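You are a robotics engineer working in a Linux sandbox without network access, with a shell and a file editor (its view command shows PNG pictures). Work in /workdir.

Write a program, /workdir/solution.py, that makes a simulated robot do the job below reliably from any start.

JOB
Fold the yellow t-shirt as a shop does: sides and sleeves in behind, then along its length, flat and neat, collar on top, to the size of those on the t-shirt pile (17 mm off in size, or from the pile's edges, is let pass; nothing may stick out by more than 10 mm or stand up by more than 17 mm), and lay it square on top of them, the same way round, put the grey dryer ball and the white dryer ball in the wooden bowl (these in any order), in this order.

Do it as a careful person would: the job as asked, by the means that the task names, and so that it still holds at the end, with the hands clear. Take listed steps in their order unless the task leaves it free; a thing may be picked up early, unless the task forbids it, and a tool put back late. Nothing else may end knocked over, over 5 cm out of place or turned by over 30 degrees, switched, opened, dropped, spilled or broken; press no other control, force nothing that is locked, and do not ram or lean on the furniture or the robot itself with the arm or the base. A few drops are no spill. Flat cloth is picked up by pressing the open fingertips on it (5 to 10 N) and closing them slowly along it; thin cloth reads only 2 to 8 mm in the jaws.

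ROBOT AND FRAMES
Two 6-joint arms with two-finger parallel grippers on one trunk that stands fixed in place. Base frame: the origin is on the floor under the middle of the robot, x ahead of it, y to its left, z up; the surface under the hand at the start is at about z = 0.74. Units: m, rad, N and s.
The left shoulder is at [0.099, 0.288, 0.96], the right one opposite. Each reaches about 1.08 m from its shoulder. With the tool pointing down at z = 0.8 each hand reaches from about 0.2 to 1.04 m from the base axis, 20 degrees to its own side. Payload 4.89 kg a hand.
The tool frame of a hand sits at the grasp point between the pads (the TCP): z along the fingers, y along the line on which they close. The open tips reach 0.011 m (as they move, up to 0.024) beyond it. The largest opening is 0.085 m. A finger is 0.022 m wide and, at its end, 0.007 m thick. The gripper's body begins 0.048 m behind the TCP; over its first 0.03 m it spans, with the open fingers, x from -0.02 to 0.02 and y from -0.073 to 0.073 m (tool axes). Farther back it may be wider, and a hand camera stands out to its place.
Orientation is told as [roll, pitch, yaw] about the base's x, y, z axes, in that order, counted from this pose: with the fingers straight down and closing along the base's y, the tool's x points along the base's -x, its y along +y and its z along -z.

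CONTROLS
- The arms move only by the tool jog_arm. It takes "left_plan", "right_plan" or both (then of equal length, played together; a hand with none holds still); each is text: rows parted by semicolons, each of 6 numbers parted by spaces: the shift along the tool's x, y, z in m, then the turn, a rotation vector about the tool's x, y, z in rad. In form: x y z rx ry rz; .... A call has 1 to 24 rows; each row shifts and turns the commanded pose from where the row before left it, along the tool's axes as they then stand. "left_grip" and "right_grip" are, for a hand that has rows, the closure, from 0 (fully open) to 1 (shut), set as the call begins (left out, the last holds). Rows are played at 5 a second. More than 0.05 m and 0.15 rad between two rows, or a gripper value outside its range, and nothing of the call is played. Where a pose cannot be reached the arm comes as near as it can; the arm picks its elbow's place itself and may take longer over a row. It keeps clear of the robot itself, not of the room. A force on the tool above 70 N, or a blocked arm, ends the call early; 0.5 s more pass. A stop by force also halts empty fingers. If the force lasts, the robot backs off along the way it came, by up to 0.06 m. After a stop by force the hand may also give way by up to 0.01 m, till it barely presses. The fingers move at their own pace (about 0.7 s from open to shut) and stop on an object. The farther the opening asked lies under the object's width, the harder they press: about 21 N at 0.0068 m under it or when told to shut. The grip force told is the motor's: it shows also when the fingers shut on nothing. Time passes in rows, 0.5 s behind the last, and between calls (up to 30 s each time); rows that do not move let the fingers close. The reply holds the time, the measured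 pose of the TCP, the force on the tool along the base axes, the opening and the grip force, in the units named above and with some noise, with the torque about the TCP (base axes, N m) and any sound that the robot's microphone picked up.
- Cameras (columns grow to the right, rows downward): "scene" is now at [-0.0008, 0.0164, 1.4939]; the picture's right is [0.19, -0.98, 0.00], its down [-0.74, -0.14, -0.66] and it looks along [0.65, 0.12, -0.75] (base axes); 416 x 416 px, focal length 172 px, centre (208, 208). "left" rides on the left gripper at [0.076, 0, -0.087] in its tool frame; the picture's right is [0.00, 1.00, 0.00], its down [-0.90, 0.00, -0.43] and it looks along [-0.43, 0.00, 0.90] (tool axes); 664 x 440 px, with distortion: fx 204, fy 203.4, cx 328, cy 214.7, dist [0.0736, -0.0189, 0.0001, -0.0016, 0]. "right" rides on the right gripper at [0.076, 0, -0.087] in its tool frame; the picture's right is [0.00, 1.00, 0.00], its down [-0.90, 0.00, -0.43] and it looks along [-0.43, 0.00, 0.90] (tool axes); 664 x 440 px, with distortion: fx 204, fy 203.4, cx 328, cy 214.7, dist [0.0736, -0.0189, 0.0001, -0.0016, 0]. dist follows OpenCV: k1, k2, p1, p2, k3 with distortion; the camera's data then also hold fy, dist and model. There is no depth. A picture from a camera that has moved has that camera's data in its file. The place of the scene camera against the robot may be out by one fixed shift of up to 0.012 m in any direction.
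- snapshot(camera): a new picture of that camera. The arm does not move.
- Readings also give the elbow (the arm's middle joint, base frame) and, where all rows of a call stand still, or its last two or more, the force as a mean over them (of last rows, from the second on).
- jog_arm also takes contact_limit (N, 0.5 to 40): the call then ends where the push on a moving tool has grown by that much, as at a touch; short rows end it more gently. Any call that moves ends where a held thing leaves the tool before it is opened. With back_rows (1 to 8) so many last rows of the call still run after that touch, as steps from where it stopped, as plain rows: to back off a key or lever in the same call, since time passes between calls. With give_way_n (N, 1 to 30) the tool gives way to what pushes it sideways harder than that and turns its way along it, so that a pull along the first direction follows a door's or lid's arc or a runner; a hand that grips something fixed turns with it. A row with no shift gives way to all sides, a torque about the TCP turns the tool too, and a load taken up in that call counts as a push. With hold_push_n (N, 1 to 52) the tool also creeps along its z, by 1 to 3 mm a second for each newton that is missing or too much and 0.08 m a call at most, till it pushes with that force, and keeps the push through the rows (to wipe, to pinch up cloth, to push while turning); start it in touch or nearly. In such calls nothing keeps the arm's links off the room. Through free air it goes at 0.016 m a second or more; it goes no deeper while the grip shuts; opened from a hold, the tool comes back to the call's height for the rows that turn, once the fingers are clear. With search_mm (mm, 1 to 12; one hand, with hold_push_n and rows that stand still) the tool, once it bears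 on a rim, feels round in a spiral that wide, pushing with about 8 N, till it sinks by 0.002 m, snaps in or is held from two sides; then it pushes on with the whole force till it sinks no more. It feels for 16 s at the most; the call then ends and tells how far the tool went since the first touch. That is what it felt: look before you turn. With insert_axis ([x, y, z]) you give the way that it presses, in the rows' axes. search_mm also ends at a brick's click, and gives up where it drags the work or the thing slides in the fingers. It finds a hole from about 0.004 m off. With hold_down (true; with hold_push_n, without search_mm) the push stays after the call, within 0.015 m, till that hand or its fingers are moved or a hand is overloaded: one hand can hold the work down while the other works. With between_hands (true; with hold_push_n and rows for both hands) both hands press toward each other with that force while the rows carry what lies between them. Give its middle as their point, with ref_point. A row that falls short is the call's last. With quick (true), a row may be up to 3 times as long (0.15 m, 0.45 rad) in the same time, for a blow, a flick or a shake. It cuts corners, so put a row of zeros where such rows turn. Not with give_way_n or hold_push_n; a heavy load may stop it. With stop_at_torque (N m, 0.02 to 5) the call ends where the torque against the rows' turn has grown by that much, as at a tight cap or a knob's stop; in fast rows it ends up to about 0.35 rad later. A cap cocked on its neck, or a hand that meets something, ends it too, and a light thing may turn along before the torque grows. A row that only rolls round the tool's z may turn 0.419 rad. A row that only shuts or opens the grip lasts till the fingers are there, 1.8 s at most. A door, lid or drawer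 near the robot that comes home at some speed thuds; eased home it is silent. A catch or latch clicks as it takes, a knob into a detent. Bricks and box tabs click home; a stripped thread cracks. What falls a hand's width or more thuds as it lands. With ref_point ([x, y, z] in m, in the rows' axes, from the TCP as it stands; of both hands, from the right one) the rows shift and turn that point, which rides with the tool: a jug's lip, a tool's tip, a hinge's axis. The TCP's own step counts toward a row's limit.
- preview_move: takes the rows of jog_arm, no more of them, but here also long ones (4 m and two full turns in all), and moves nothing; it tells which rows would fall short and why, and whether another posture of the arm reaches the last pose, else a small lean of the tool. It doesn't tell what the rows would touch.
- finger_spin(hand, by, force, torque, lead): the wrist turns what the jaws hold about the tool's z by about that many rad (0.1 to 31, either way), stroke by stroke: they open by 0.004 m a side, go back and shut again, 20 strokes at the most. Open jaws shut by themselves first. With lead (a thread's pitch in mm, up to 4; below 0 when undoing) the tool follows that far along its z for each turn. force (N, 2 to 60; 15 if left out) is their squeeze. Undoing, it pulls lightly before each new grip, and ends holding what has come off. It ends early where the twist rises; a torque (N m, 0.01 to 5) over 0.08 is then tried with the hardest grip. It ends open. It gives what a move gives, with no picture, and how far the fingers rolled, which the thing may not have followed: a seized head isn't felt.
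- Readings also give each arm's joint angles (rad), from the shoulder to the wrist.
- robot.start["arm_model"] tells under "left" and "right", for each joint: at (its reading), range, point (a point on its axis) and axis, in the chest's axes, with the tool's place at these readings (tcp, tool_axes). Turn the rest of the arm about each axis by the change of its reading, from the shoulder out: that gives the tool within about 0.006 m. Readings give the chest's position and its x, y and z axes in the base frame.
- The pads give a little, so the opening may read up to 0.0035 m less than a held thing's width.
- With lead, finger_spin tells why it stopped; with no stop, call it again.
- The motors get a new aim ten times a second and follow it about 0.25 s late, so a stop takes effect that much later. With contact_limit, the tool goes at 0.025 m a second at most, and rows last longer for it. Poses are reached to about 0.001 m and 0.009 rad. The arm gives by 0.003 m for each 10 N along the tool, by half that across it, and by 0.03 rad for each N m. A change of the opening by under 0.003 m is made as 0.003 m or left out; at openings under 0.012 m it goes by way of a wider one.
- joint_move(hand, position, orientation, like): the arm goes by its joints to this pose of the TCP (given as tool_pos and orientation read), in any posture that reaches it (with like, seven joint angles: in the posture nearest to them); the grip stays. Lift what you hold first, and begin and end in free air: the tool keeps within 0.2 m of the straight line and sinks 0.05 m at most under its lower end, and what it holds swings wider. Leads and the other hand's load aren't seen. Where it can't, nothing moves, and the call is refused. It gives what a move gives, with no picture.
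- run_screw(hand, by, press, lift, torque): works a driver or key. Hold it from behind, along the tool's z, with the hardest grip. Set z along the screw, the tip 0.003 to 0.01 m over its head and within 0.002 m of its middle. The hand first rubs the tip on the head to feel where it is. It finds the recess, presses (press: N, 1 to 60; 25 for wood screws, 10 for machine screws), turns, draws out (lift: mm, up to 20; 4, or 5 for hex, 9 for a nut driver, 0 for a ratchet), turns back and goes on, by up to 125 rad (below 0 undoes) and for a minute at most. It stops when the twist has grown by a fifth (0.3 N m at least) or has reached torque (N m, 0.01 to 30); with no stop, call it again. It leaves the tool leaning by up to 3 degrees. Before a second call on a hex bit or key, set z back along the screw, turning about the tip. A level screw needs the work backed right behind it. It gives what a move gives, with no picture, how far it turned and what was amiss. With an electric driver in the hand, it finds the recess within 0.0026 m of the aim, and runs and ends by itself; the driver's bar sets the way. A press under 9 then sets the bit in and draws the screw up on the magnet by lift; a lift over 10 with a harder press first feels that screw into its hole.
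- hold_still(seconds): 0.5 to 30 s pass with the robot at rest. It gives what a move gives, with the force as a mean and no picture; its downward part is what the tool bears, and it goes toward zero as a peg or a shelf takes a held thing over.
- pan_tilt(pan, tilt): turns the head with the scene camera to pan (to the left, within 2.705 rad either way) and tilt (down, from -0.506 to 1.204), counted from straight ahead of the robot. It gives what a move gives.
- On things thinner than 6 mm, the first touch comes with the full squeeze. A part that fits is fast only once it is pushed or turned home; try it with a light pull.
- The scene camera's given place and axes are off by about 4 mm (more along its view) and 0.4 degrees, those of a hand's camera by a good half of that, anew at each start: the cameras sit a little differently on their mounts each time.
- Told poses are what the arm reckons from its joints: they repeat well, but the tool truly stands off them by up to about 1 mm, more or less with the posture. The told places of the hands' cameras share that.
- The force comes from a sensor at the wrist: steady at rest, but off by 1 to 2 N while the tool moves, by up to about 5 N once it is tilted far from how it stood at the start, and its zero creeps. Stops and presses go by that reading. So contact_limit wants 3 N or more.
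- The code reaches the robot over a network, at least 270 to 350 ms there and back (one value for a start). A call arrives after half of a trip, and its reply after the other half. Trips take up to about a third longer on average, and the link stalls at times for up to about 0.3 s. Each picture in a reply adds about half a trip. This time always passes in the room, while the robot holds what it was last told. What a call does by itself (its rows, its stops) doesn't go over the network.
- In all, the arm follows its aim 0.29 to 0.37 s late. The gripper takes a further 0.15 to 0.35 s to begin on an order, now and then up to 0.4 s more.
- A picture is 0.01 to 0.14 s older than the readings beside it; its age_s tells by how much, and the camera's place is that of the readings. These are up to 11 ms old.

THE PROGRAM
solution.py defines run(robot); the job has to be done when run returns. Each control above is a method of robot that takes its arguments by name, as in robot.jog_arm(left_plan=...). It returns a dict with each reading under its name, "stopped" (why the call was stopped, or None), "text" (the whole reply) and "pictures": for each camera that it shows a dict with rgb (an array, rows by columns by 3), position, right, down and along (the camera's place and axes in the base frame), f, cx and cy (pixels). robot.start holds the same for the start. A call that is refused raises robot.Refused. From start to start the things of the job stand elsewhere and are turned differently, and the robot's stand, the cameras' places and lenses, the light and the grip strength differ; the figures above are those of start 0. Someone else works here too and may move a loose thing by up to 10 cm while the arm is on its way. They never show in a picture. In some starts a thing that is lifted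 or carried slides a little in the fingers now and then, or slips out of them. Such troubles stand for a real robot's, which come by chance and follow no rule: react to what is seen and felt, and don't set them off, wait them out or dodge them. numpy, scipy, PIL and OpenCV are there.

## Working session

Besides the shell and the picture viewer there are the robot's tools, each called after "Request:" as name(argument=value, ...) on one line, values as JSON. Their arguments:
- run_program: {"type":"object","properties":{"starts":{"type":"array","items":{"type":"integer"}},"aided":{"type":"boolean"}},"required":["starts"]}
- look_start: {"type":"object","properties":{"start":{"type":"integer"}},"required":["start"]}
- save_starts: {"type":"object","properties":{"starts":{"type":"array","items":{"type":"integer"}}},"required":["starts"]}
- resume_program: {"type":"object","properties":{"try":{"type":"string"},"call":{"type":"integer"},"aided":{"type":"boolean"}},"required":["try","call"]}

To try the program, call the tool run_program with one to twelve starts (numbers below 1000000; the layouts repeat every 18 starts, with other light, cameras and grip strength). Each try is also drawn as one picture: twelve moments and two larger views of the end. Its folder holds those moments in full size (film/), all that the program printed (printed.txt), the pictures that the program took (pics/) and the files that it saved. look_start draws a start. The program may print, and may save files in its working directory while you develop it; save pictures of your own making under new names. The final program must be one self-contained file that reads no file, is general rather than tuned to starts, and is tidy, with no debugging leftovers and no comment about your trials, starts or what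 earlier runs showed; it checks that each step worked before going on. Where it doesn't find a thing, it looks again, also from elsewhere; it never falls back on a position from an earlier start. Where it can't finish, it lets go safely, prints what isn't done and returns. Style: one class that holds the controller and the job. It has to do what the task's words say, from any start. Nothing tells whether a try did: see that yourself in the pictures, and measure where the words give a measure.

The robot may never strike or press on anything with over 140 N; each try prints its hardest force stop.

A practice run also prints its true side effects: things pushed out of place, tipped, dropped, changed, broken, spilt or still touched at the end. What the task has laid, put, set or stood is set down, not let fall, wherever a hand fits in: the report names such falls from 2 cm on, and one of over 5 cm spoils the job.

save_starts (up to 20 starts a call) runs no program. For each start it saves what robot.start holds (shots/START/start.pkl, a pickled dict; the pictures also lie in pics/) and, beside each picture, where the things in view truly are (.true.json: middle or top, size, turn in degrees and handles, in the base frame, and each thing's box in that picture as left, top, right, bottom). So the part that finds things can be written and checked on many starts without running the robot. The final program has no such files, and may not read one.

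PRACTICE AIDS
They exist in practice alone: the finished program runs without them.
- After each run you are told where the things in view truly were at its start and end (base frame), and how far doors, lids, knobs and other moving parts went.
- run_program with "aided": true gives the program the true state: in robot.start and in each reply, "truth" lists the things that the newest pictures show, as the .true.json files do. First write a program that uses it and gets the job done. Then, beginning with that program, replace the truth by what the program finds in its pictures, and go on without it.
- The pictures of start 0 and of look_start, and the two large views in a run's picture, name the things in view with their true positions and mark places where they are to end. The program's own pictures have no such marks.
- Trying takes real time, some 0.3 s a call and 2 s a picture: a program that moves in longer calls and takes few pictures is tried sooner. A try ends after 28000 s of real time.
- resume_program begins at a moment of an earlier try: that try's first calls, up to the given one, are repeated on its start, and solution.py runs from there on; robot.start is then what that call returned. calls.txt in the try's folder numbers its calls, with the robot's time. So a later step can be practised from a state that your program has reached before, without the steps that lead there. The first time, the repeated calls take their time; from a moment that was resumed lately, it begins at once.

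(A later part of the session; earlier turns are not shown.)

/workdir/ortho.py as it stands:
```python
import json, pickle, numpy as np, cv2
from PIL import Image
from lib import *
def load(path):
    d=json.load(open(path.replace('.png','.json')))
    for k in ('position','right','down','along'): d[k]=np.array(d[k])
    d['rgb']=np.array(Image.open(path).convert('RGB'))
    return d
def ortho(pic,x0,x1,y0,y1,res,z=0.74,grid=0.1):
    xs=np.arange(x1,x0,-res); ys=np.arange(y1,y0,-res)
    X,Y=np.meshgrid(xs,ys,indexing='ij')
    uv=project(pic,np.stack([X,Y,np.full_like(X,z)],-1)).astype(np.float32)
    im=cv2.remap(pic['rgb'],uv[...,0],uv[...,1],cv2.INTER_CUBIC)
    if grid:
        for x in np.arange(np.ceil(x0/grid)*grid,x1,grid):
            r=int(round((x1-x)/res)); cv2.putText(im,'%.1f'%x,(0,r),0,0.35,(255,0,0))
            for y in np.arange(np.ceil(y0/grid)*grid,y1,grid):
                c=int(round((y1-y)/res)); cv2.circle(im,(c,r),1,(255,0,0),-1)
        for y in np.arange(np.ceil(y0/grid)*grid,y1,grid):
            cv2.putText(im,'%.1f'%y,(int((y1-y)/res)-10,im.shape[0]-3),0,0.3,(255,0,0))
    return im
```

```bash
cd /workdir; cat src/f_balls.py src/g_job.py src/y_base.py src/y_exp.py src/z_run.py; cat build.sh
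```

```text
    # ---- The balls ----

    def ball_poses(self, hand, place, height, opening, across=None):
        """Poses that have a ball at this place and height between the fingertips, best first.

        The fingers close along the given line, or else where they keep farthest from other things.
        """
        yaws = np.arange(-6, 7) * np.pi / 6 if across is None else wrapped(angle_of(across) + np.array([0.5, -0.5]) * np.pi)
        turns, tcp, axes = self.turned_poses(yaws, opening)
        poses = np.c_[np.r_[place, self.table + height] - BALL_DEPTH * axes[:, :, 2] - tcp, turns[:, 3:]]
        fingers = place + 0.05 * np.stack([axes[:, :2, 1], -axes[:, :2, 1]])
        room = np.min([distance_to(thing, fingers).min(0) for thing in self.things.values()], 0)
        cost = norm(poses[:, 4:]) + 2 * np.abs(axes[:, 2, 1]) - 20 * np.minimum(room, 0.03) + 0.05 * np.abs(poses[:, 3] - self.aim[hand][3])
        good = (self.posture(hand, poses, opening)[0] > 0.004) & (self.posture(hand, poses + RAISE, opening)[0] > 0.004)
        good &= norm(poses[:, 4:]) < 0.6
        return poses[good][np.argsort(cost[good])]

    def reaches(self, hand, name):
        """Whether a hand can handle a ball at the place of a thing."""
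        thing = self.things.pop(name)
        poses = self.ball_poses(hand, thing.middle, BALL_RADIUS + BOWL_FLOOR, JAW)
        self.things[name] = thing
        return (norm(poses[:, 4:]) < 0.45).sum() > 10

    def free_spot(self, near, hands, avoid=()):
        """The nearest free place for a ball that these hands reach."""
        spots = level_grid(self.bounds[0] + 0.12, self.bounds[1] - [0.22, 0.2], 0.02, 0)[..., :2].reshape(-1, 2)
        spots = spots[np.min([distance_to(thing, spots) for thing in (*self.things.values(), *avoid)], 0) > 0.07]
        for hand in hands:
            poses = np.c_[spots, np.tile([self.table + 0.12, 0, 0, 0], (len(spots), 1))]
            spots = spots[self.posture(hand, poses, JAW)[0] > (-0.01 if len(hands) == 1 else 0.01)]
        if not len(spots):
            raise Halted('there is no free place for a ball')
        return spots[norm(spots - near).argmin()]

    def pick_ball(self, name, hand):
        """Look at a ball from over it till it is found under the hand, then grip and lift it."""
        ball = self.things.pop(name)
        try:
            for _ in range(4):
                if not any(self.reach(hand, pose + RAISE, JAW) for pose in self.ball_poses(hand, ball.middle, BALL_RADIUS, JAW)[:8]):
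                    raise Halted('a ball is out of reach')
                seen = [seen for seen in self.balls_in(self.picture(hand), ball.middle, 0.13)
                        if all(distance_to(thing, seen.middle) > 0 for thing in self.things.values())]
                if not seen:
                    raise Halted('a ball is not where it was')
                before, ball = ball, min(seen, key=lambda seen: norm(seen.middle - ball.middle))
                if norm(ball.middle - before.middle) < 0.015:
                    break
            self.shift([hand], np.r_[ball.middle - before.middle, -0.6 * RAISE[2]], 0.04, JAW)
            self.shift([hand], [0, 0, -0.4 * RAISE[2]], 0.02, JAW, contact_limit=8)
            self.set_opening(hand, BALL_GRIP)
            self.shift([hand], RAISE[:3], 0.03, BALL_GRIP)
            if not self.holds_ball(hand):
                raise Halted('the fingers missed the ball')
        except Halted:
            self.things[name] = ball
            raise

    def holds_ball(self, hand):
        return self.opening[hand] == BALL_GRIP and self.reply[hand + '_grip_width'] > BALL_GRIP + 0.003

    def set_opening(self, hand, opening):
        """Open or close the fingers, with the TCP staying where it is."""
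        drops = [self.finger_drop(self.frame[hand][1], width) for width in (opening, self.opening[hand])]
        self.shift([hand], [0, 0, drops[1] - drops[0]], 0.03, opening, rest=3)

    def set_ball_down(self, hand, place, floor, across=None):
        """Lower the ball in a hand till it touches down, let go of it and lift the hand."""
        poses = self.ball_poses(hand, place, floor + BALL_RADIUS, BALL_GRIP, across)
        down = next((pose for pose in poses[:8] if self.reach(hand, pose + RAISE, BALL_GRIP)), None)
        if down is None or not self.holds_ball(hand):
            raise Halted('the ball could not be carried to its place')
        self.shift([hand], -0.5 * RAISE[:3], 0.04, BALL_GRIP)
        try:
            self.shift([hand], -0.54 * RAISE[:3], 0.01, BALL_GRIP, contact_limit=4)
        except Halted as touch:
            self.note('touch', round(self.aim[hand][2] - down[2], 4), touch)
        if self.aim[hand][2] < down[2] + 0.02:
            self.set_opening(hand, BALL_LOOSE)
        self.shift([hand], RAISE[:3], 0.03, self.opening[hand])
        if self.opening[hand] != BALL_LOOSE:
            raise Halted('something is in the way of the ball')

    def move_ball(self, name, hands, avoid=()):
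        """Move a ball with the first of these hands to a free place that they all reach."""
        ball = self.things[name]
        spot = self.free_spot(ball.middle, hands, avoid)
        self.pick_ball(name, hands[0])
        self.set_ball_down(hands[0], spot, 0.0)
        self.things[name] = ball._replace(middle=spot)

    def put_ball_in_bowl(self, name, hand):
        """Set a ball down in the bowl, at one side of it, opposite a ball that is there."""
        self.pick_ball(name, hand)
        picture = self.see('bowl', 0.085, hands=[hand], opening=BALL_GRIP)
        bowl = self.things.pop('bowl')
        try:
            inside = self.balls_in(picture, bowl.middle, 0.045, True)
            side = unit(bowl.middle - (inside[0].middle if inside else self.arms[hand].base[:2]))
            place = inside[0].middle + 0.052 * side if inside else bowl.middle + 0.024 * side
            offset = np.clip((place - bowl.middle) @ side, 0.018, 0.04)
            self.note('bowl', bowl.middle, 'inside', [b.middle for b in inside], 'offset', offset)
            self.set_ball_down(hand, bowl.middle + offset * side, BOWL_FLOOR, left_of(side))
        finally:
            self.things['bowl'] = bowl

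    def hands_for(self, name):
        """The hands that reach a ball, the nearer one first."""
        hands = [hand for hand in HANDS if self.reaches(hand, name)]
        if not hands:
            raise Halted('a ball is out of reach')
        return sorted(hands, key=lambda hand: norm(self.things[name].middle - self.arms[hand].base[:2]))

    def bring_ball(self, name):
        """Put a ball in the bowl, by way of the table if no one hand reaches both."""
        hand = max(self.hands_for(name), key=lambda hand: self.reaches(hand, 'bowl'))
        if not self.reaches(hand, 'bowl'):
            other = HANDS[hand == 'left']
            self.move_ball(name, [hand, other])
            hand = other
        self.put_ball_in_bowl(name, hand)

    # ---- The job ----

    def let_go(self):
        """Set down whatever a hand still holds, and lift the hands clear."""
        for hand in filter(self.holds_ball, HANDS):
            with contextlib.suppress(Halted):
                self.set_ball_down(hand, self.free_spot(self.aim[hand][:2], [hand]), 0.0)
        self.put_down()

    def fold_shirt(self, slack):
        """One go at spreading the shirt, folding it and laying it on the pile."""
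        self.slack = slack
        shirt = self.survey(['shirt', 'bowl'] + ['pile'] * ('pile' not in self.things), len(BALLS))
        self.make_room()
        self.lay_on_pile(*self.fold_across(*self.fold_sides(self.spread(shirt.edge[::6]))))
        self.slack = min(slack, 0.004)
        self.finish_on_pile()

    def fill_bowl(self):
        """One go at putting the balls that are still on the table in the bowl."""
        missing = len(BALLS) - self.balls_in_bowl()
        if missing:
            self.survey([], missing)
            for name in [name for name in BALLS if name in self.things]:
                self.bring_ball(name)
            if self.balls_in_bowl() < len(BALLS):
                raise Halted('a ball is not in the bowl')

    def balls_in_bowl(self):
        picture = self.see('bowl', 0.1)
        return len(self.balls_in(picture, self.things['bowl'].middle, 0.05, True))

    def keep_trying(self, what, step, goes):
        """Repeat a step, with the arguments of one go after another, till it has worked; says so if it never has."""
        for arguments in goes:
            try:
                step(*arguments)
                return True
            except (Halted, self.robot.Refused) as reason:
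                print('A go at %s ended early: %s.' % (what, reason))
                self.take_measured_poses()
                self.let_go()
        print('Not done: %s.' % what)
        return False

    def park(self):
        rest = {hand: np.r_[0.45, self.arms[hand].base[1] * 0.7, self.table + 0.3, 0, 0, 0] for hand in HANDS}
        if not self.travel(self.settle(rest, self.aim, JAW)[0], JAW):
            raise Halted('there is no way to the resting place')

    def do_job(self):
        if self.keep_trying('finding the table', self.find_table, [()] * 2):
            self.keep_trying('folding the t-shirt onto the pile', self.fold_shirt, [[slack] for slack in SLACKS])
            for name, home in self.homes.items():
                self.keep_trying('putting the %s back' % name, self.slide, [(name, home)] * 2)
            if 'bowl' in self.things:
                self.things['pile'] = self.things['pile']._replace(top=self.table + PILE_HEIGHT + 2 * SHIRT_HEIGHT)
                self.keep_trying('putting the balls in the bowl', self.fill_bowl, [()] * 5)
        self.keep_trying('taking the hands clear', self.park, [()] * 2)

import os, re, time
class Spy:
    def __init__(s, robot, out): s.r = robot; s.out = out; s.start = robot.start; s.Refused = robot.Refused; s.n = 0
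    def __getattr__(s, k): return getattr(s.r, k)
    def snapshot(s, camera):
        r = s.r.snapshot(camera=camera); s.last = camera
        print('  PIC#%d' % s.n, camera, file=s.out, flush=True); s.n += 1
        for t in r.get('truth', []):
            if t['name'] == 'yellow t-shirt': print('       shirt top', t['top_z'], 'own', t['own_corners'], 'neck', t['neck'], 'corners', t['corners'], file=s.out, flush=True)
            if 'folded blue' in t['name']: print('      ', t['name'], t['centre'], t['yaw'], file=s.out, flush=True)
            if 'ball' in t['name'] or 'wooden' in t['name']: print('      ', t['name'], t['centre'], file=s.out, flush=True)
        return r
class TimeUp(Exception): pass
class Dev(ShirtJob):
    cap = 1e9
    def note(self, *a): print(*a, file=self.out, flush=True)
    def jog(self, rows, opening, options):
        if self.reply['time_s'] > self.cap: raise TimeUp()
        try: super().jog(rows, opening, options)
        finally:
            L = self.reply
            self.note('[%.0f] t %s n%d o%.3f' % (time.time()-self.t0, L['time_s'], len(next(iter(rows.values()))), opening), (L['stopped'] or '')[:90],
                   *[f"|{h[0]} {np.round(self.aim[h], 3).tolist()} F{L[h+'_wrist_force'][2]} w{L[h+'_grip_width']}" for h in rows], *[l[:200] for l in L['text'].split('\n') if 'short by' in l])
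    def pair(self):
        h = self.robot.last; right = self.frame[h][1][:, 1]
        for d in (0.09, -0.09):
            goal = {h: self.aim[h] + np.r_[d*right, 0, 0, 0]}
            way = self.plan([Leg(goal, 0.1, JAW, 1, True)], self.aim)[0]
            if way:
                self.play(way); self.note('PAIR'); return self.robot.snapshot(camera=h)
    def survey(self, *a):
        r = super().survey(*a); self.note('SURVEY', self.bounds.round(3).tolist(), {k: t.middle.round(3).tolist() for k, t in self.things.items()}); return r
def run(robot):
    out = open('log.txt', 'w'); c = Exp(Spy(robot, out)); c.out = out; c.t0 = time.time()
    try: c.job(int(re.findall(r'\d+', os.getcwd())[-1]))
    except TimeUp: c.note('TIME UP')
    except Exception:
        import traceback; c.note(traceback.format_exc())

SLACKS = (0.0,)
class Exp(Dev):
    cap = 470
    def demand(self, measure, limit, complaint):
        self.note('CHECK %.4f / %.4f %s' % (measure, limit, complaint if measure > limit else 'ok'))
        if measure > limit + 0.025: raise Halted(complaint)
    def best_handling(self, *a):
        h = super().best_handling(*a); self.note('plan', h and (list(h.holding), round(h.cost, 2))); return h
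    def see_shirt(self, *a): self.last_shirt = super().see_shirt(*a); self.note('SEEN'); return self.last_shirt
    def height_over_pile(self, *a): r = super().height_over_pile(*a); self.note('PAIRED'); return r
    def nudge(self, shirt):
        pile = self.things['pile']; seen = (shirt.edge - pile.middle) @ axes_of(pile.axis).T; beyond = np.array([seen.max(0), -seen.min(0)]) - PACKET / 2
        self.note('beyond far,left / near,right', np.round(beyond, 4).tolist(), 'size', beyond.sum(0).round(4))
        return super().nudge(shirt)
    def job(self, start):
        self.V = VARIANTS.get(start, VARIANTS[STARTS[start % 12]]); self.note(self.V)
        if not self.V['redo']: return self.do_job()
        self.find_table()
        if self.keep_trying('first', self.fold_shirt, [[0.0]]): self.note('FORCED REDO')
        self.keep_trying('second', self.fold_shirt, [[0.0]])
STARTS = [5, 7, 13, 25, 17, 35, 9, 1, 3, 4, 2, 10]
VARIANTS = {s: dict(over2=0.008, bulge2=(0.7, 0.6)[i % 2], inward=(i // 2 + 1) % 3 > 0, drag=0.04, low=(-0.004, 0.001)[i // 2 % 2], off=0.003, pat=0.031, redo=i >= 4) for i, s in enumerate(STARTS)}


def run(robot):
    ShirtJob(robot).do_job()
#!/bin/bash
# build.sh [dev file]
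cd /workdir/src
if [ -n "$1" ]; then tail="y_base.py $1.py"; else tail=z_run.py; fi
cat a_head.py b_control.py c_things.py c_cloth.py d_spread.py e_fold.py f_balls.py g_job.py $tail > ../solution.py
python3 -m py_compile ../solution.py
```

```bash
cd /workdir; export OMP_NUM_THREADS=1 OPENBLAS_NUM_THREADS=1; cat seen2.py; cat rel.py; ls runs | tail -14; grep -n "HEM\|CHECK\|box \|print to\|end at" runs/025_start17/log.txt | head -40
```

```text
from seen import *
# seen2.py RUN starts stages res cols half [go]: as seen.py, counted from the flat shirt of a given go
def seen_go(d,go):
    L=open(d+'/log.txt').read().split('\n'); out=[]; last=None; zeros=[]; fit=None
    for l in L:
        m=re.findall(r'PIC#(\d+)',l)
        if m: last=int(m[0])
        if l=='SEEN': out.append(last)
        if l.startswith('fit'): fit=len(out)-1
        if l.startswith('first moved'): zeros.append(fit)
    return out,zeros[go]
def marks(d,go):
    "picture numbers: flat, first side, strip, packet, on pile..."
    L=open(d+'/log.txt').read().split('\n'); goes=[]; last=None; fit=None; seenk=None; prev=''
    for l in L:
        m=re.findall(r'PIC#(\d+)',l)
        if m: last=int(m[0])
        if l=='SEEN': seenk=last
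        if l.startswith('fit'): fit=seenk
        if l.startswith('first moved'): goes.append([fit,seenk])
        if goes and l.startswith('box') and len(goes[-1])<4 and seenk not in goes[-1] and seenk==last: goes[-1].append(seenk)
        if l.startswith('beyond'): goes[-1].append(seenk)
    return goes[go] if go<len(goes) else []
if __name__=='__main__':
    run=sys.argv[1]; ims=[];L=[]; res=float(sys.argv[4]); half=float(sys.argv[6])
    for s in eval(sys.argv[2]):
        s,go=s if isinstance(s,tuple) else (s,0)
        d=f'runs/{run}_start{s}'; P=marks(d,go); H=hand_pics(d)
        for st in eval(sys.argv[3]):
            if st>=len(P) or not P: ims.append(np.zeros((10,10,3),np.uint8)); L.append(''); continue
            k=P[st]
            ims.append(on_pile(H[k],*pile_at(d,k),half,res) if st>=4 or st<0 else crop(H[k],half,res)); L.append('%d/%d stage %d'%(s,go,st))
    mont(ims,'v/a.png',cols=int(sys.argv[5]),labels=L)
import sys,re,numpy as np
run=sys.argv[1]
for s in eval(sys.argv[2]):
    L=open(f'runs/{run}_start{s}/log.txt').read().split('\n'); print('==',s); c=None; last=None; t=0
    for l in L:
        m=re.match(r'\[\d+\] t (\S+)',l)
        if m: t=m[1]
        if 'stopped' in l and 'o0.085' in l: print('    stop at',t,l[-95:])
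        if 'shirt top' in l: c=np.array(eval(l.split('corners ')[1])); top=float(l.split()[2])
        if 'folded blue' in l and c is not None:
            b=np.array(eval(l[l.index('['):l.index(']')+1]))[:2]; a=np.radians(float(l.split()[-1])+90); A=np.array([[np.cos(a),np.sin(a)],[-np.sin(a),np.cos(a)]])
            r=(c[:,:2]-b)@A.T
            if np.abs(r.mean(0)).max()<0.06:
                o=[r[np.argmax(r@d)] for d in ([1,1],[1,-1],[-1,-1],[-1,1])]
                line='blue %s %.0f top %.0f mid %s corners %s'%(b,np.degrees(a),(top-0.782)*1000,(r.mean(0)*1000).round(),(np.array(o)*1000).round().astype(int).tolist())
                if line!=last: print(t,line)
                last=line
024_start85
024_start97
025_start1
025_start10
025_start13
025_start17
025_start2
025_start25
025_start3
025_start35
025_start4
025_start5
025_start7
025_start9
156:CHECK 0.0027 / 0.0150 ok
188:box [0.4375 0.1656] widths [0.17   0.1613] stray 0.0023
189:CHECK 0.0104 / 0.0150 ok
190:end at 0.4373 inset 0.0185
191:end at 0.4259 inset 0.0185
203:box [0.1714 0.0902] widths [0.093  0.0874] stray 0.0051
204:HEM left aside 0.0289 turn -0.076 along 0.0115
213:box [0.2422 0.1871] widths [0.176  0.1983] stray 0.0026
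214:print to end 0.1526 aside 0.0093
215:CHECK 0.0092 / 0.0120 ok
222:end at 0.2194 inset 0.0235
223:end at 0.1924 inset 0.0235
281:box [0.2077 0.1812] widths [0.1754 0.187 ] stray 0.0023
349:box [0.2025 0.1808] widths [0.168  0.1937] stray 0.0015
```

```bash
cd /workdir; cat mock.py; cat ed.py
```

```text
import sys, pickle, json, glob, time, numpy as np, cv2
exec(open('solution.py').read()); exec(open('src/x_layouts.py').read())
from ortho import load
from lib import rays
from lastpics import hand_pics
LAY={v[0]:(np.array(k)/1000,)+v[1:] for k,v in LAYOUTS.items()}
FIX={5:(0.667,-0.133,11),13:(0.605,-0.811,2)}
Y=(215,200,70)
class Mock:
    class Refused(Exception): pass
    def __init__(s,n):
        s.start=pickle.load(open(f'shots/{n%18}/start.pkl','rb')); s.t=0
        s.C,s.front,s.yc,bowl,pile,balls=LAY[n%18]; pile=FIX.get(n%18,pile)
        s.bowl=np.array(bowl); s.pile=np.array(pile[:2]); s.pa=heading(np.radians(pile[2])); s.balls=[np.r_[b,0.765] for b in balls]
        s.pose={h:(np.array(s.start[h+'_tool_pos']),Rotation.from_euler('xyz',s.start[h+'_orientation']).as_matrix()@TOOL_DOWN) for h in HANDS}
        s.w=dict.fromkeys(HANDS,0.085); s.poly=None; s.held={}; s.z=0.745; s.rays={}
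    def jog_arm(s,**k):
        n=0; stopped=None
        for h in HANDS:
            if h+'_plan' in k:
                rows=np.array([[float(v) for v in r.split()] for r in k[h+'_plan'].split(';')]); assert n in (0,len(rows)) and len(rows)<=24; n=len(rows)
                f=3 if k.get('quick') else 1
                assert norm(rows[:,:3]).max()<=0.05*f and norm(rows[:,3:]).max()<=0.15*f,(norm(rows[:,:3]).max(),norm(rows[:,3:]).max())
                p,R=s.pose[h]
                if h+'_grip' in k:
                    s.w[h]=max(0.004,0.085*(1-k[h+'_grip'])); s.held.pop(h,None)
                    for i,b in enumerate(s.balls):
                        if norm(b-p)<0.025 and s.w[h]<0.05: s.held[h]=i; s.w[h]=0.048
                for r in rows: p=p+R@r[:3]; R=R@Rotation.from_rotvec(r[3:]).as_matrix()
                s.pose[h]=p,R
                if h in s.held: s.balls[s.held[h]]=p+0.007*R[:,2]
        s.t+=0.2*n+0.9; out=dict(stopped=stopped,text='',time_s=round(s.t,1))
        for h in HANDS:
            p,R=s.pose[h]; low=p[2]-np.abs(R[2])@ShirtJob.fingertip(s.w[h])
            out.update({h+'_tool_pos':p.tolist(),h+'_orientation':Rotation.from_matrix(R@TOOL_DOWN).as_euler('xyz').tolist(),h+'_wrist_force':[0,0,round(max(0,(0.7425-low)/0.0003),1)],h+'_grip_width':round(s.w[h],4)})
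        return out
    def snapshot(s,camera):
        pic=dict(s.start['pictures'][camera]); R0=Rotation.from_euler('xyz',s.start[camera+'_orientation']).as_matrix()@TOOL_DOWN; p,R=s.pose[camera]
        if camera not in s.rays:
            v,u=np.mgrid[:440,:664]; s.rays[camera]=unit(rays({**pic,**{a:np.array(pic[a]) for a in ('right','down','along')}},np.c_[u.ravel(),v.ravel()]))
        o=pic['position']=p+R@R0.T@(np.array(pic['position'])-s.start[camera+'_tool_pos'])
        for a in ('right','down','along'): pic[a]=R@R0.T@np.array(pic[a])
        d=s.rays[camera]@(R@R0.T).T
        at=lambda z:(o+d*((z-o[2])/np.minimum(d[:,2:],-1e-3)))[:,:2]
        im=np.zeros((440*664,3),np.uint8); im[:]=(150,130,110); q=at(0.74)
        im[(q[:,0]>s.front)&(q[:,0]<s.front+0.76)&(np.abs(q[:,1]-s.yc)<0.75)]=(120,135,150)
        q=(at(0.776)-s.pile)@np.array([s.pa,left_of(s.pa)]).T
        im[(np.abs(q[:,1])<0.0945)&(q[:,0]>-0.1145)&(q[:,0]<0.1145-0.01*(np.abs(q[:,1])<0.04))]=(60,80,160)
        im[norm(at(0.782)-s.bowl)<0.071]=(170,115,65)
        for i,b in enumerate(s.balls): im[norm(np.cross(d,b-o))<0.025]=((140,138,140),(215,212,212))[i]
        im=im.reshape(440,664,3)
        for poly,col in s.poly:
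            cv2.fillPoly(im,[np.int32(project(pic,np.c_[poly,np.full(len(poly),s.z)])*8)],col,cv2.LINE_AA,3)
        pic['rgb']=im; s.t+=0.6; s.last=camera
        return dict(pictures={camera:pic})
class M(Exp):
    def real(s,k,run='010',start=55):
        pic=load(hand_pics(f'runs/{run}_start{start}')[k]); th,s.things=s.things,{}; e=s.shirt_in(pic,np.array([0.45,0.15])).edge; s.things=th; return e
    def put(s,e,red=None): s.robot.r.poly=[(e,Y)]+([(red+0.025*heading(np.arange(12)*np.pi/6),(220,60,60))] if red is not None else [])
    def drag_out(s,sh):
        r=super().drag_out(sh); e=s.real(1,start=30); e=e[e[:,1]<0.44]; e=e-e[e[:,1].argmax()]; s.put(e@[heading(0.12),left_of(heading(0.12))]+r[1][0]); return r
    def lay_by_ends(s,sh):
        r=super().lay_by_ends(sh); s.put(s.real(2)-[0.62,0.03]+s.spread_place+[0.31,0]); return r
    def lay_by_sleeves(s,sh,side):
        r=super().lay_by_sleeves(sh,side); s.put(s.real(3)-[0.62,0.03]+s.spread_place+[0.33,0]); return r
    def lay_by_hem(s,sh,t):
        r=super().lay_by_hem(sh,t); e=s.real(4); s.put(e-[0.735,0.06]+s.fold_place+[0.452,0]); return r
    def fold_side(s,sh,line,out,*a):
        r=super().fold_side(sh,line,out,*a); P=s.robot.r.poly; e=P[0][0]; P[0]=(e-np.maximum((e-line[0])@out,0)[:,None]*out,Y); return r
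    def handle(s,h,*a):
        r=super().handle(h,*a); f=getattr(s,'after',None); s.after=None
        if f and r: f()
        return r
    def onto_hem(s,st,hem,way):
        e=s.robot.r.poly[0][0]; e=e-((e@way).max()-hem@way)*way; c=hem-0.22*way; s.put(c+turned(e-c,0.1))
        r=super().onto_hem(st,hem,way); s.put(e); s.notes.append('hem%.3f'%norm(r[2].points.mean(0)-st[2].points.mean(0))); return r
    def fold_across(s,strip,box):
        def f():
            way=-box.axis; e=s.robot.r.poly[0][0]; mid=((e@way).max()+(e@way).min())/2; e=e+np.maximum(mid-e@way,0)[:,None]*way; s.put(e,(e.max(0)+e.min(0))/2-0.045*way)
        s.after=f; return super().fold_across(strip,box)
    def follow(s,st,*a):
        r=super().follow(st,*a); s.notes.append('F' if r is not None else 'NOFOLLOW'); return r
    def nudge(s,sh):
        r=super().nudge(sh); p=s.things['pile']; s.k=getattr(s,'k',0)+1; o=p.middle+np.array([[0,-0.008],[-0.008,0],[0,0],[0,0],[0,0],[0,0],[0,0],[0,0],[0,0],[0,0],[0,0]][s.k-1])@axes_of(p.axis); s.put(box_corners(p._replace(middle=o,half=PACKET/2)),o-0.045*p.axis); return r
    def stroke(s,name,goal):
        super().stroke(name,goal); m=s.robot.r; s.notes.append('<%s %.2f>'%(name,goal.middle[1]))
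        if name=='bowl': m.bowl=goal.middle
        else:
            if m.z>0.76: m.poly=[(p+goal.middle-m.pile,c) for p,c in m.poly]
            m.pile=goal.middle; m.pa=heading(angle_of(goal.axis)+0.11*(m.z<0.76))
    def lay_on_pile(s,*a):
        super().lay_on_pile(*a); p=s.things['pile']; s.put(box_corners(p._replace(half=PACKET/2))+0.008*left_of(p.axis),p.middle-0.045*p.axis+0.008*left_of(p.axis)); s.robot.r.z=0.797
    def best_handling(s,*a):
        t=time.process_time(); h=super().best_handling(*a)
        s.notes.append('%s%.2f/%.1fs'%(''.join(x[0] for x in h.holding),h.cost,time.process_time()-t) if h else 'FAIL/%.1fs'%(time.process_time()-t)); return h
    def height_over_pile(s,*a): return 0*super().height_over_pile(*a)+0.035
def one(n):
    out=open(f'v/mock{n}.txt','w'); m=Mock(n); c=M(Spy(m,out)); c.out=out; c.notes=[]; c.t0=time.time(); t=time.process_time()
    e=c.real(0); c.put(e-e.mean(0)+m.C); err=''
    try:
        with contextlib.redirect_stdout(out): c.V=VARIANTS[5]; c.do_job()
    except Exception:
        import traceback; err=traceback.format_exc()[-200:].replace("\n"," ")
    return ' '.join(map(str,(n,c.spread_place.round(2),c.fold_place.round(2),'t %.0f cpu %.0f pics %d'%(m.t,time.process_time()-t,c.robot.n),*c.notes,'balls',np.round([norm(b[:2]-m.bowl) for b in m.balls],3),err)))
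if __name__=='__main__':
    from multiprocessing import Pool
    for r in Pool(2).imap(one,eval(sys.argv[-1])): print(r,flush=True)
def sub(path, old, new):
    s=open(path).read(); assert s.count(old)==1,(path,s.count(old),old[:60]); open(path,'w').write(s.replace(old,new))
def between(path, a, b, new):
    s=open(path).read(); i=s.index(a); j=s.index(b,i) if b else len(s); open(path,'w').write(s[:i]+new+s[j:])
```

```bash
cd /workdir; export OMP_NUM_THREADS=1 OPENBLAS_NUM_THREADS=1; python3 seen2.py 025 '[17,35,7,1]' '[0,1,2,3]' 0.0015 4 0.3; sed -n 186,226p runs/025_start17/log.txt | cut -c1-260
```

```text
       wooden bowl [0.96, 0.426, 0.763]
SEEN
box [0.4375 0.1656] widths [0.17   0.1613] stray 0.0023
CHECK 0.0104 / 0.0150 ok
end at 0.4373 inset 0.0185
end at 0.4259 inset 0.0185
plan (['right', 'left'], np.float64(0.05))
[2133] t 199.6 n13 o0.045  |l [0.615, 0.116, 0.76, -1.57, -0.04, 0.1] F0.8 w0.0451 |r [0.604, -0.005, 0.76, 1.572, -0.04, -0.1] F0.7 w0.0451
[2152] t 201.4 n4 o0.045  |l [0.615, 0.116, 0.74, -1.57, -0.04, 0.1] F2.2 w0.0451 |r [0.604, -0.005, 0.74, 1.572, -0.04, -0.1] F3.5 w0.0456
[2177] t 203.0 n3 o0.045  |l [0.615, 0.116, 0.739, -1.57, -0.04, 0.1] F4.9 w0.0456 |r [0.604, -0.005, 0.739, 1.572, -0.04, -0.1] F6.2 w0.0456
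[2209] t 204.7 n4 o0.000  |l [0.615, 0.116, 0.739, -1.57, -0.04, 0.1] F8.8 w0.004 |r [0.604, -0.005, 0.739, 1.572, -0.04, -0.1] F8.7 w0.0051
[2294] t 208.9 n16 o0.000  |l [0.605, 0.116, 0.925, -1.57, -0.04, 0.1] F0.1 w0.0035 |r [0.605, -0.005, 0.937, 1.572, -0.04, -0.1] F0.6 w0.0035
  PIC#18 left
       shirt top 0.957 own [[0.799, 0.055, 0.756], [0.813, 0.04, 0.753], [0.646, -0.016, 0.826], [0.617, -0.005, 0.882]] neck [0.599, 0.041, 0.932] corners [[0.819, -0.027, 0.753], [0.816, 0.127, 0.749], [0.603, 0.134, 0.933], [0.602, -0.023, 0.923]]
       grey dryer ball [0.923, -0.341, 0.765]
       white dryer ball [0.916, -0.441, 0.765]
       folded blue t-shirt [0.723, -0.332, 0.771] -93.0
box [0.1714 0.0902] widths [0.093  0.0874] stray 0.0051
HEM left aside 0.0289 turn -0.076 along 0.0115
[2390] t 212.2 n9 o0.000  |l [0.782, 0.147, 0.755, -1.645, -0.032, 0.103] F1.4 w0.0035 |r [0.785, 0.026, 0.755, 1.496, -0.047, -0.097] F2.5 w0.0035
[2478] t 215.6 n10 o0.024  |l [0.842, 0.143, 0.855, -1.645, -0.032, 0.103] F-0.1 w0.0237 |r [0.844, 0.022, 0.855, 1.496, -0.047, -0.097] F0.4 w0.0237
[2487] t 218.0 n6 o0.085  |l [0.6, 0.614, 0.99, 0.0, 0.0, 0.0] F-0.5 w0.0848 |r [0.701, 0.114, 0.954, 1.571, 0.0, 0.12] F0.9 w0.0848
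  PIC#19 right
       shirt top 0.78 own [[0.8, 0.063, 0.748], [0.811, 0.048, 0.747], [0.761, 0.029, 0.75], [0.776, 0.033, 0.764]] neck [0.841, 0.084, 0.742] corners [[0.82, -0.026, 0.753], [0.819, 0.166, 0.749], [0.624, 0.139, 0.755], [0.648, -0.033, 0.757]]
       grey dryer ball [0.923, -0.341, 0.765]
       white dryer ball [0.916, -0.441, 0.765]
SEEN
box [0.2422 0.1871] widths [0.176  0.1983] stray 0.0026
print to end 0.1526 aside 0.0093
CHECK 0.0092 / 0.0120 ok
[2492] t 221.0 n5 o0.085  |l [0.6, 0.23, 0.99, 0.0, 0.0, 0.0] F0.4 w0.0851 |r [0.721, -0.27, 0.994, 1.571, 0.0, 0.12] F0.7 w0.0848
  PIC#20 right
       shirt top 0.78 own [[0.8, 0.063, 0.748], [0.811, 0.048, 0.747], [0.761, 0.029, 0.75], [0.776, 0.033, 0.764]] neck [0.841, 0.084, 0.742] corners [[0.82, -0.026, 0.753], [0.819, 0.166, 0.749], [0.624, 0.139, 0.755], [0.648, -0.033, 0.757]]
       grey dryer ball [0.923, -0.341, 0.765]
       white dryer ball [0.916, -0.441, 0.765]
       folded blue t-shirt [0.723, -0.332, 0.771] -93.0
end at 0.2194 inset 0.0235
end at 0.1924 inset 0.0235
plan (['left', 'right'], np.float64(0.56))
[2506] t 224.6 n9 o0.055  |l [0.809, 0.145, 0.76, -1.486, 0.071, 0.106] F-0.3 w0.0552 |r [0.795, -0.008, 0.76, 1.655, 0.088, -0.093] F0.1 w0.0547
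[2528] t 226.4 n4 o0.055  |l [0.809, 0.145, 0.74, -1.486, 0.071, 0.106] F0.7 w0.0552 |r [0.795, -0.008, 0.74, 1.655, 0.088, -0.093] F1.2 w0.0547
```

View /workdir/v/a.png

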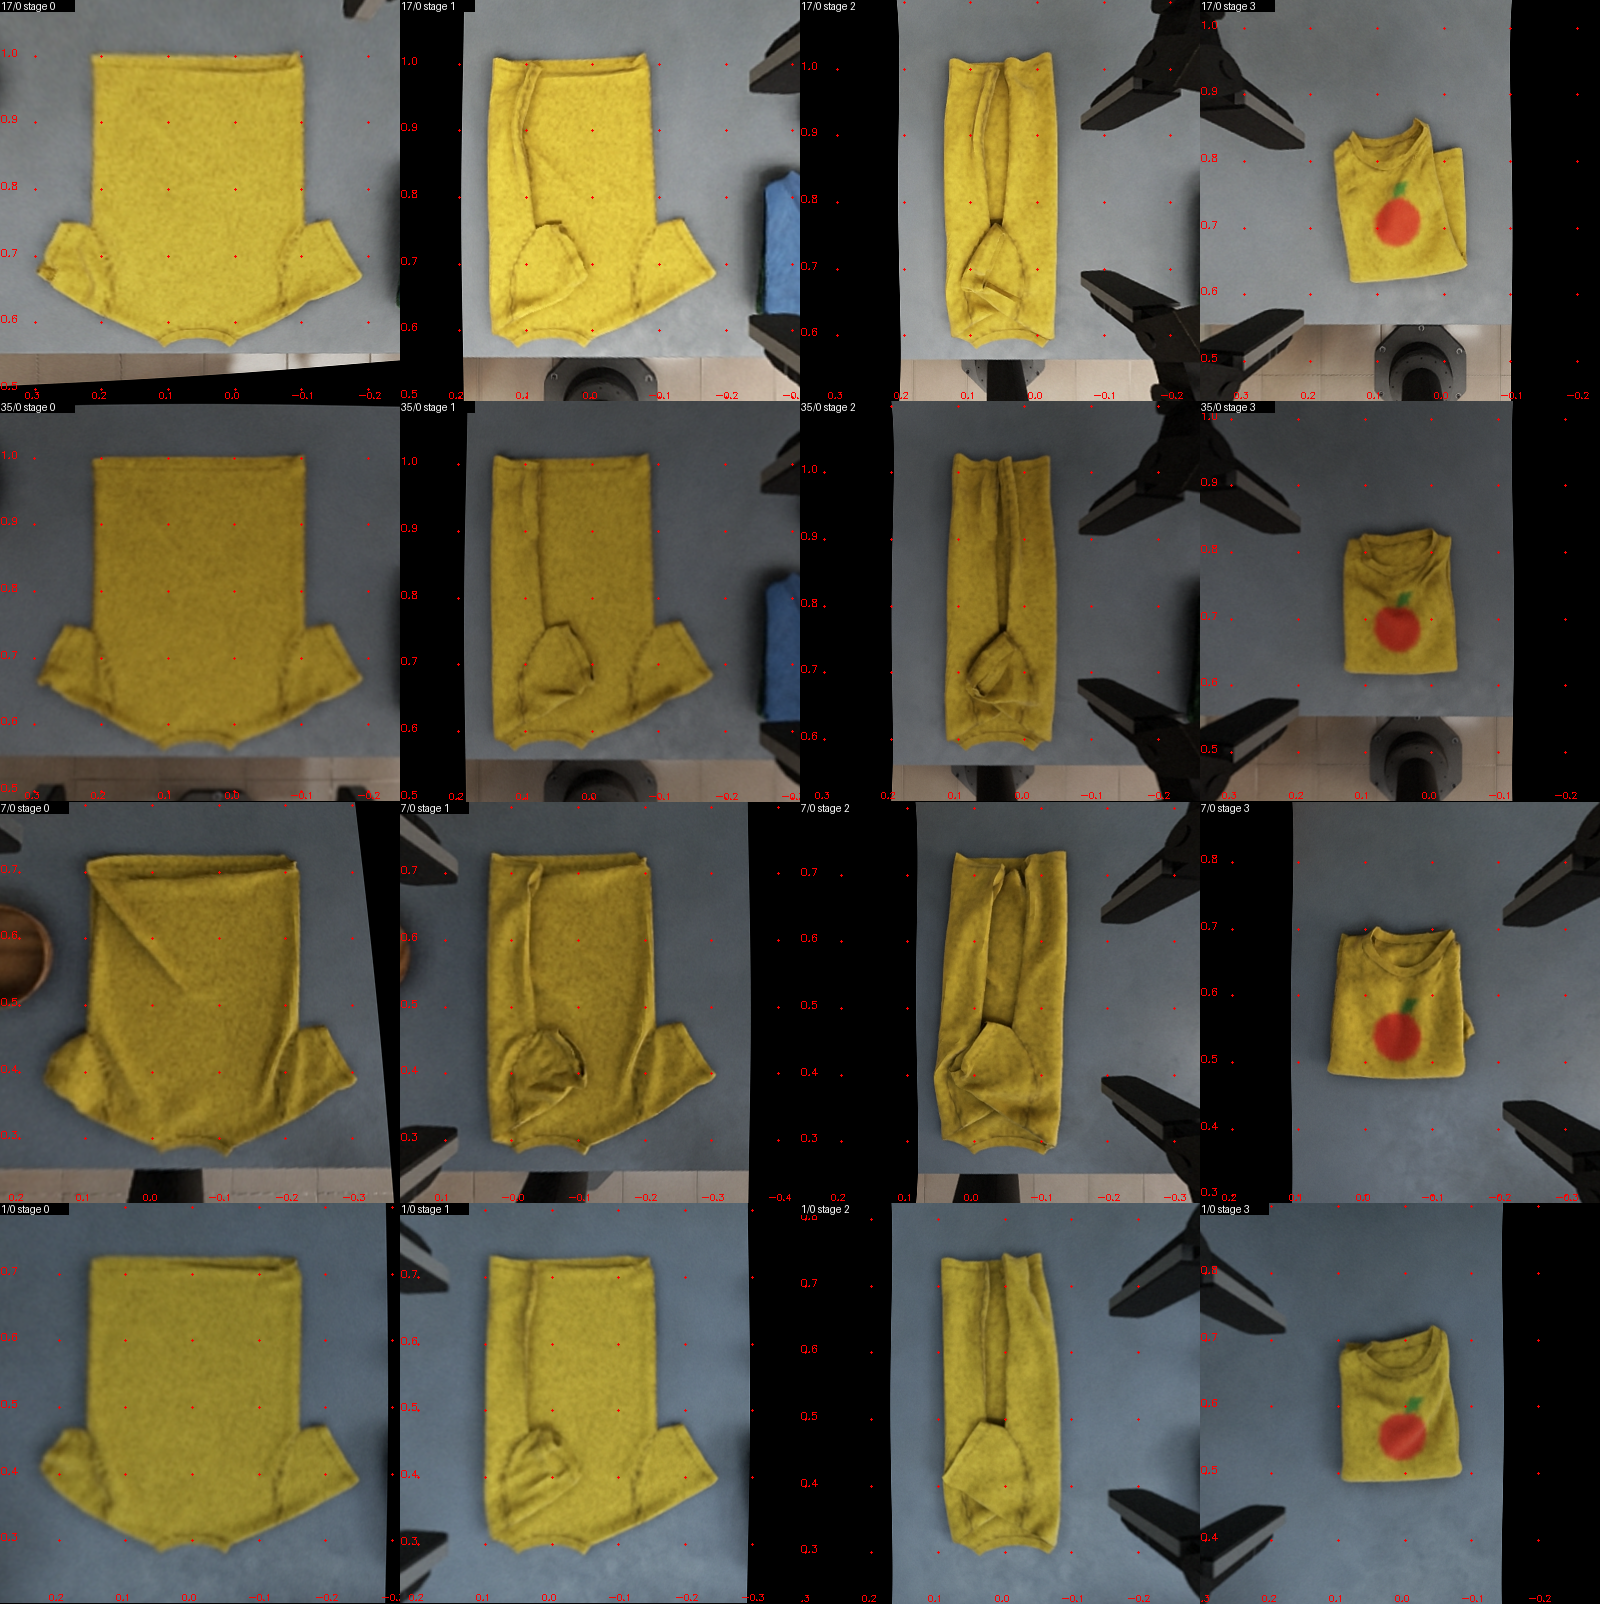

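```bash
cd /workdir; export OMP_NUM_THREADS=1 OPENBLAS_NUM_THREADS=1; python3 seen2.py 025 '[7]' '[1,2,3,4]' 0.0007 2 0.25; grep -n "own" runs/025_start7/log.txt | cut -c1-330 | sed -n '14,30p'
```

```text
147:       shirt top 0.775 own [[0.702, -0.049, 0.748], [0.714, -0.078, 0.753], [0.4, 0.024, 0.757], [0.386, -0.073, 0.759]] neck [0.296, -0.054, 0.742] corners [[0.726, 0.02, 0.742], [0.311, 0.043, 0.75], [0.285, -0.107, 0.742], [0.728, -0.137, 0.749]]
163:       shirt top 0.951 own [[0.668, -0.042, 0.748], [0.683, -0.082, 0.753], [0.5, -0.167, 0.795], [0.536, 0.005, 0.837]] neck [0.461, -0.063, 0.934] corners [[0.695, -0.135, 0.744], [0.692, 0.03, 0.742], [0.465, 0.037, 0.86], [0.49, -0.161, 0.783]]
168:       shirt top 0.951 own [[0.668, -0.042, 0.748], [0.683, -0.082, 0.753], [0.49, -0.167, 0.794], [0.536, 0.009, 0.838]] neck [0.461, -0.063, 0.933] corners [[0.695, -0.135, 0.744], [0.692, 0.03, 0.742], [0.465, 0.037, 0.86], [0.484, -0.162, 0.794]]
176:       shirt top 0.783 own [[0.668, -0.041, 0.745], [0.684, -0.079, 0.751], [0.557, -0.154, 0.746], [0.616, -0.01, 0.758]] neck [0.687, -0.069, 0.752] corners [[0.694, -0.135, 0.742], [0.69, 0.03, 0.742], [0.492, 0.049, 0.758], [0.487, -0.14, 0.748]]
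187:       shirt top 0.783 own [[0.668, -0.041, 0.745], [0.684, -0.079, 0.751], [0.557, -0.154, 0.746], [0.616, -0.01, 0.758]] neck [0.687, -0.069, 0.752] corners [[0.694, -0.135, 0.742], [0.69, 0.03, 0.742], [0.492, 0.049, 0.758], [0.487, -0.14, 0.748]]
197:       shirt top 0.783 own [[0.668, -0.041, 0.745], [0.684, -0.079, 0.751], [0.557, -0.154, 0.746], [0.616, -0.01, 0.758]] neck [0.687, -0.069, 0.752] corners [[0.694, -0.135, 0.742], [0.69, 0.03, 0.742], [0.492, 0.049, 0.758], [0.487, -0.14, 0.748]]
210:       shirt top 0.783 own [[0.668, -0.041, 0.745], [0.684, -0.079, 0.751], [0.557, -0.154, 0.746], [0.616, -0.01, 0.758]] neck [0.687, -0.069, 0.752] corners [[0.694, -0.135, 0.742], [0.69, 0.03, 0.742], [0.492, 0.049, 0.758], [0.487, -0.14, 0.748]]
226:       shirt top 0.827 own [[0.479, -0.269, 0.794], [0.499, -0.298, 0.793], [0.387, -0.389, 0.786], [0.421, -0.243, 0.8]] neck [0.512, -0.292, 0.784] corners [[0.532, -0.338, 0.788], [0.499, -0.198, 0.793], [0.305, -0.196, 0.799], [0.32, -0.381, 0.808]]
241:       shirt top 0.827 own [[0.479, -0.269, 0.794], [0.499, -0.298, 0.793], [0.387, -0.387, 0.784], [0.42, -0.243, 0.8]] neck [0.512, -0.292, 0.784] corners [[0.532, -0.338, 0.788], [0.499, -0.198, 0.793], [0.305, -0.196, 0.799], [0.32, -0.381, 0.808]]
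256:       shirt top 0.827 own [[0.479, -0.269, 0.794], [0.499, -0.298, 0.793], [0.387, -0.387, 0.784], [0.42, -0.243, 0.8]] neck [0.512, -0.292, 0.784] corners [[0.532, -0.338, 0.788], [0.499, -0.198, 0.793], [0.305, -0.196, 0.799], [0.32, -0.381, 0.808]]
271:       shirt top 0.827 own [[0.479, -0.269, 0.794], [0.499, -0.298, 0.793], [0.387, -0.387, 0.784], [0.42, -0.243, 0.8]] neck [0.512, -0.292, 0.784] corners [[0.532, -0.338, 0.788], [0.499, -0.198, 0.793], [0.305, -0.196, 0.799], [0.32, -0.381, 0.808]]
280:       shirt top 0.827 own [[0.479, -0.269, 0.794], [0.499, -0.298, 0.793], [0.387, -0.387, 0.784], [0.42, -0.243, 0.8]] neck [0.512, -0.292, 0.784] corners [[0.532, -0.338, 0.788], [0.499, -0.198, 0.793], [0.305, -0.196, 0.799], [0.32, -0.381, 0.808]]
299:       shirt top 0.82 own [[0.479, -0.269, 0.794], [0.499, -0.297, 0.793], [0.387, -0.387, 0.784], [0.42, -0.243, 0.8]] neck [0.511, -0.292, 0.784] corners [[0.53, -0.338, 0.791], [0.498, -0.196, 0.797], [0.301, -0.196, 0.792], [0.315, -0.383, 0.792]]
314:       shirt top 0.82 own [[0.479, -0.269, 0.794], [0.499, -0.297, 0.793], [0.387, -0.386, 0.783], [0.42, -0.243, 0.8]] neck [0.511, -0.292, 0.784] corners [[0.53, -0.338, 0.791], [0.498, -0.196, 0.797], [0.301, -0.196, 0.792], [0.315, -0.383, 0.792]]
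329:       shirt top 0.82 own [[0.479, -0.269, 0.794], [0.499, -0.297, 0.793], [0.387, -0.385, 0.783], [0.42, -0.243, 0.8]] neck [0.511, -0.292, 0.784] corners [[0.53, -0.338, 0.791], [0.498, -0.196, 0.797], [0.301, -0.196, 0.792], [0.315, -0.383, 0.792]]
344:       shirt top 0.82 own [[0.479, -0.269, 0.794], [0.499, -0.297, 0.793], [0.387, -0.385, 0.783], [0.42, -0.243, 0.8]] neck [0.511, -0.292, 0.784] corners [[0.53, -0.338, 0.791], [0.498, -0.196, 0.797], [0.301, -0.195, 0.792], [0.315, -0.383, 0.792]]
353:       shirt top 0.82 own [[0.479, -0.269, 0.794], [0.499, -0.297, 0.793], [0.387, -0.385, 0.783], [0.42, -0.243, 0.8]] neck [0.511, -0.292, 0.784] corners [[0.53, -0.338, 0.791], [0.498, -0.196, 0.797], [0.301, -0.195, 0.792], [0.315, -0.383, 0.792]]
```

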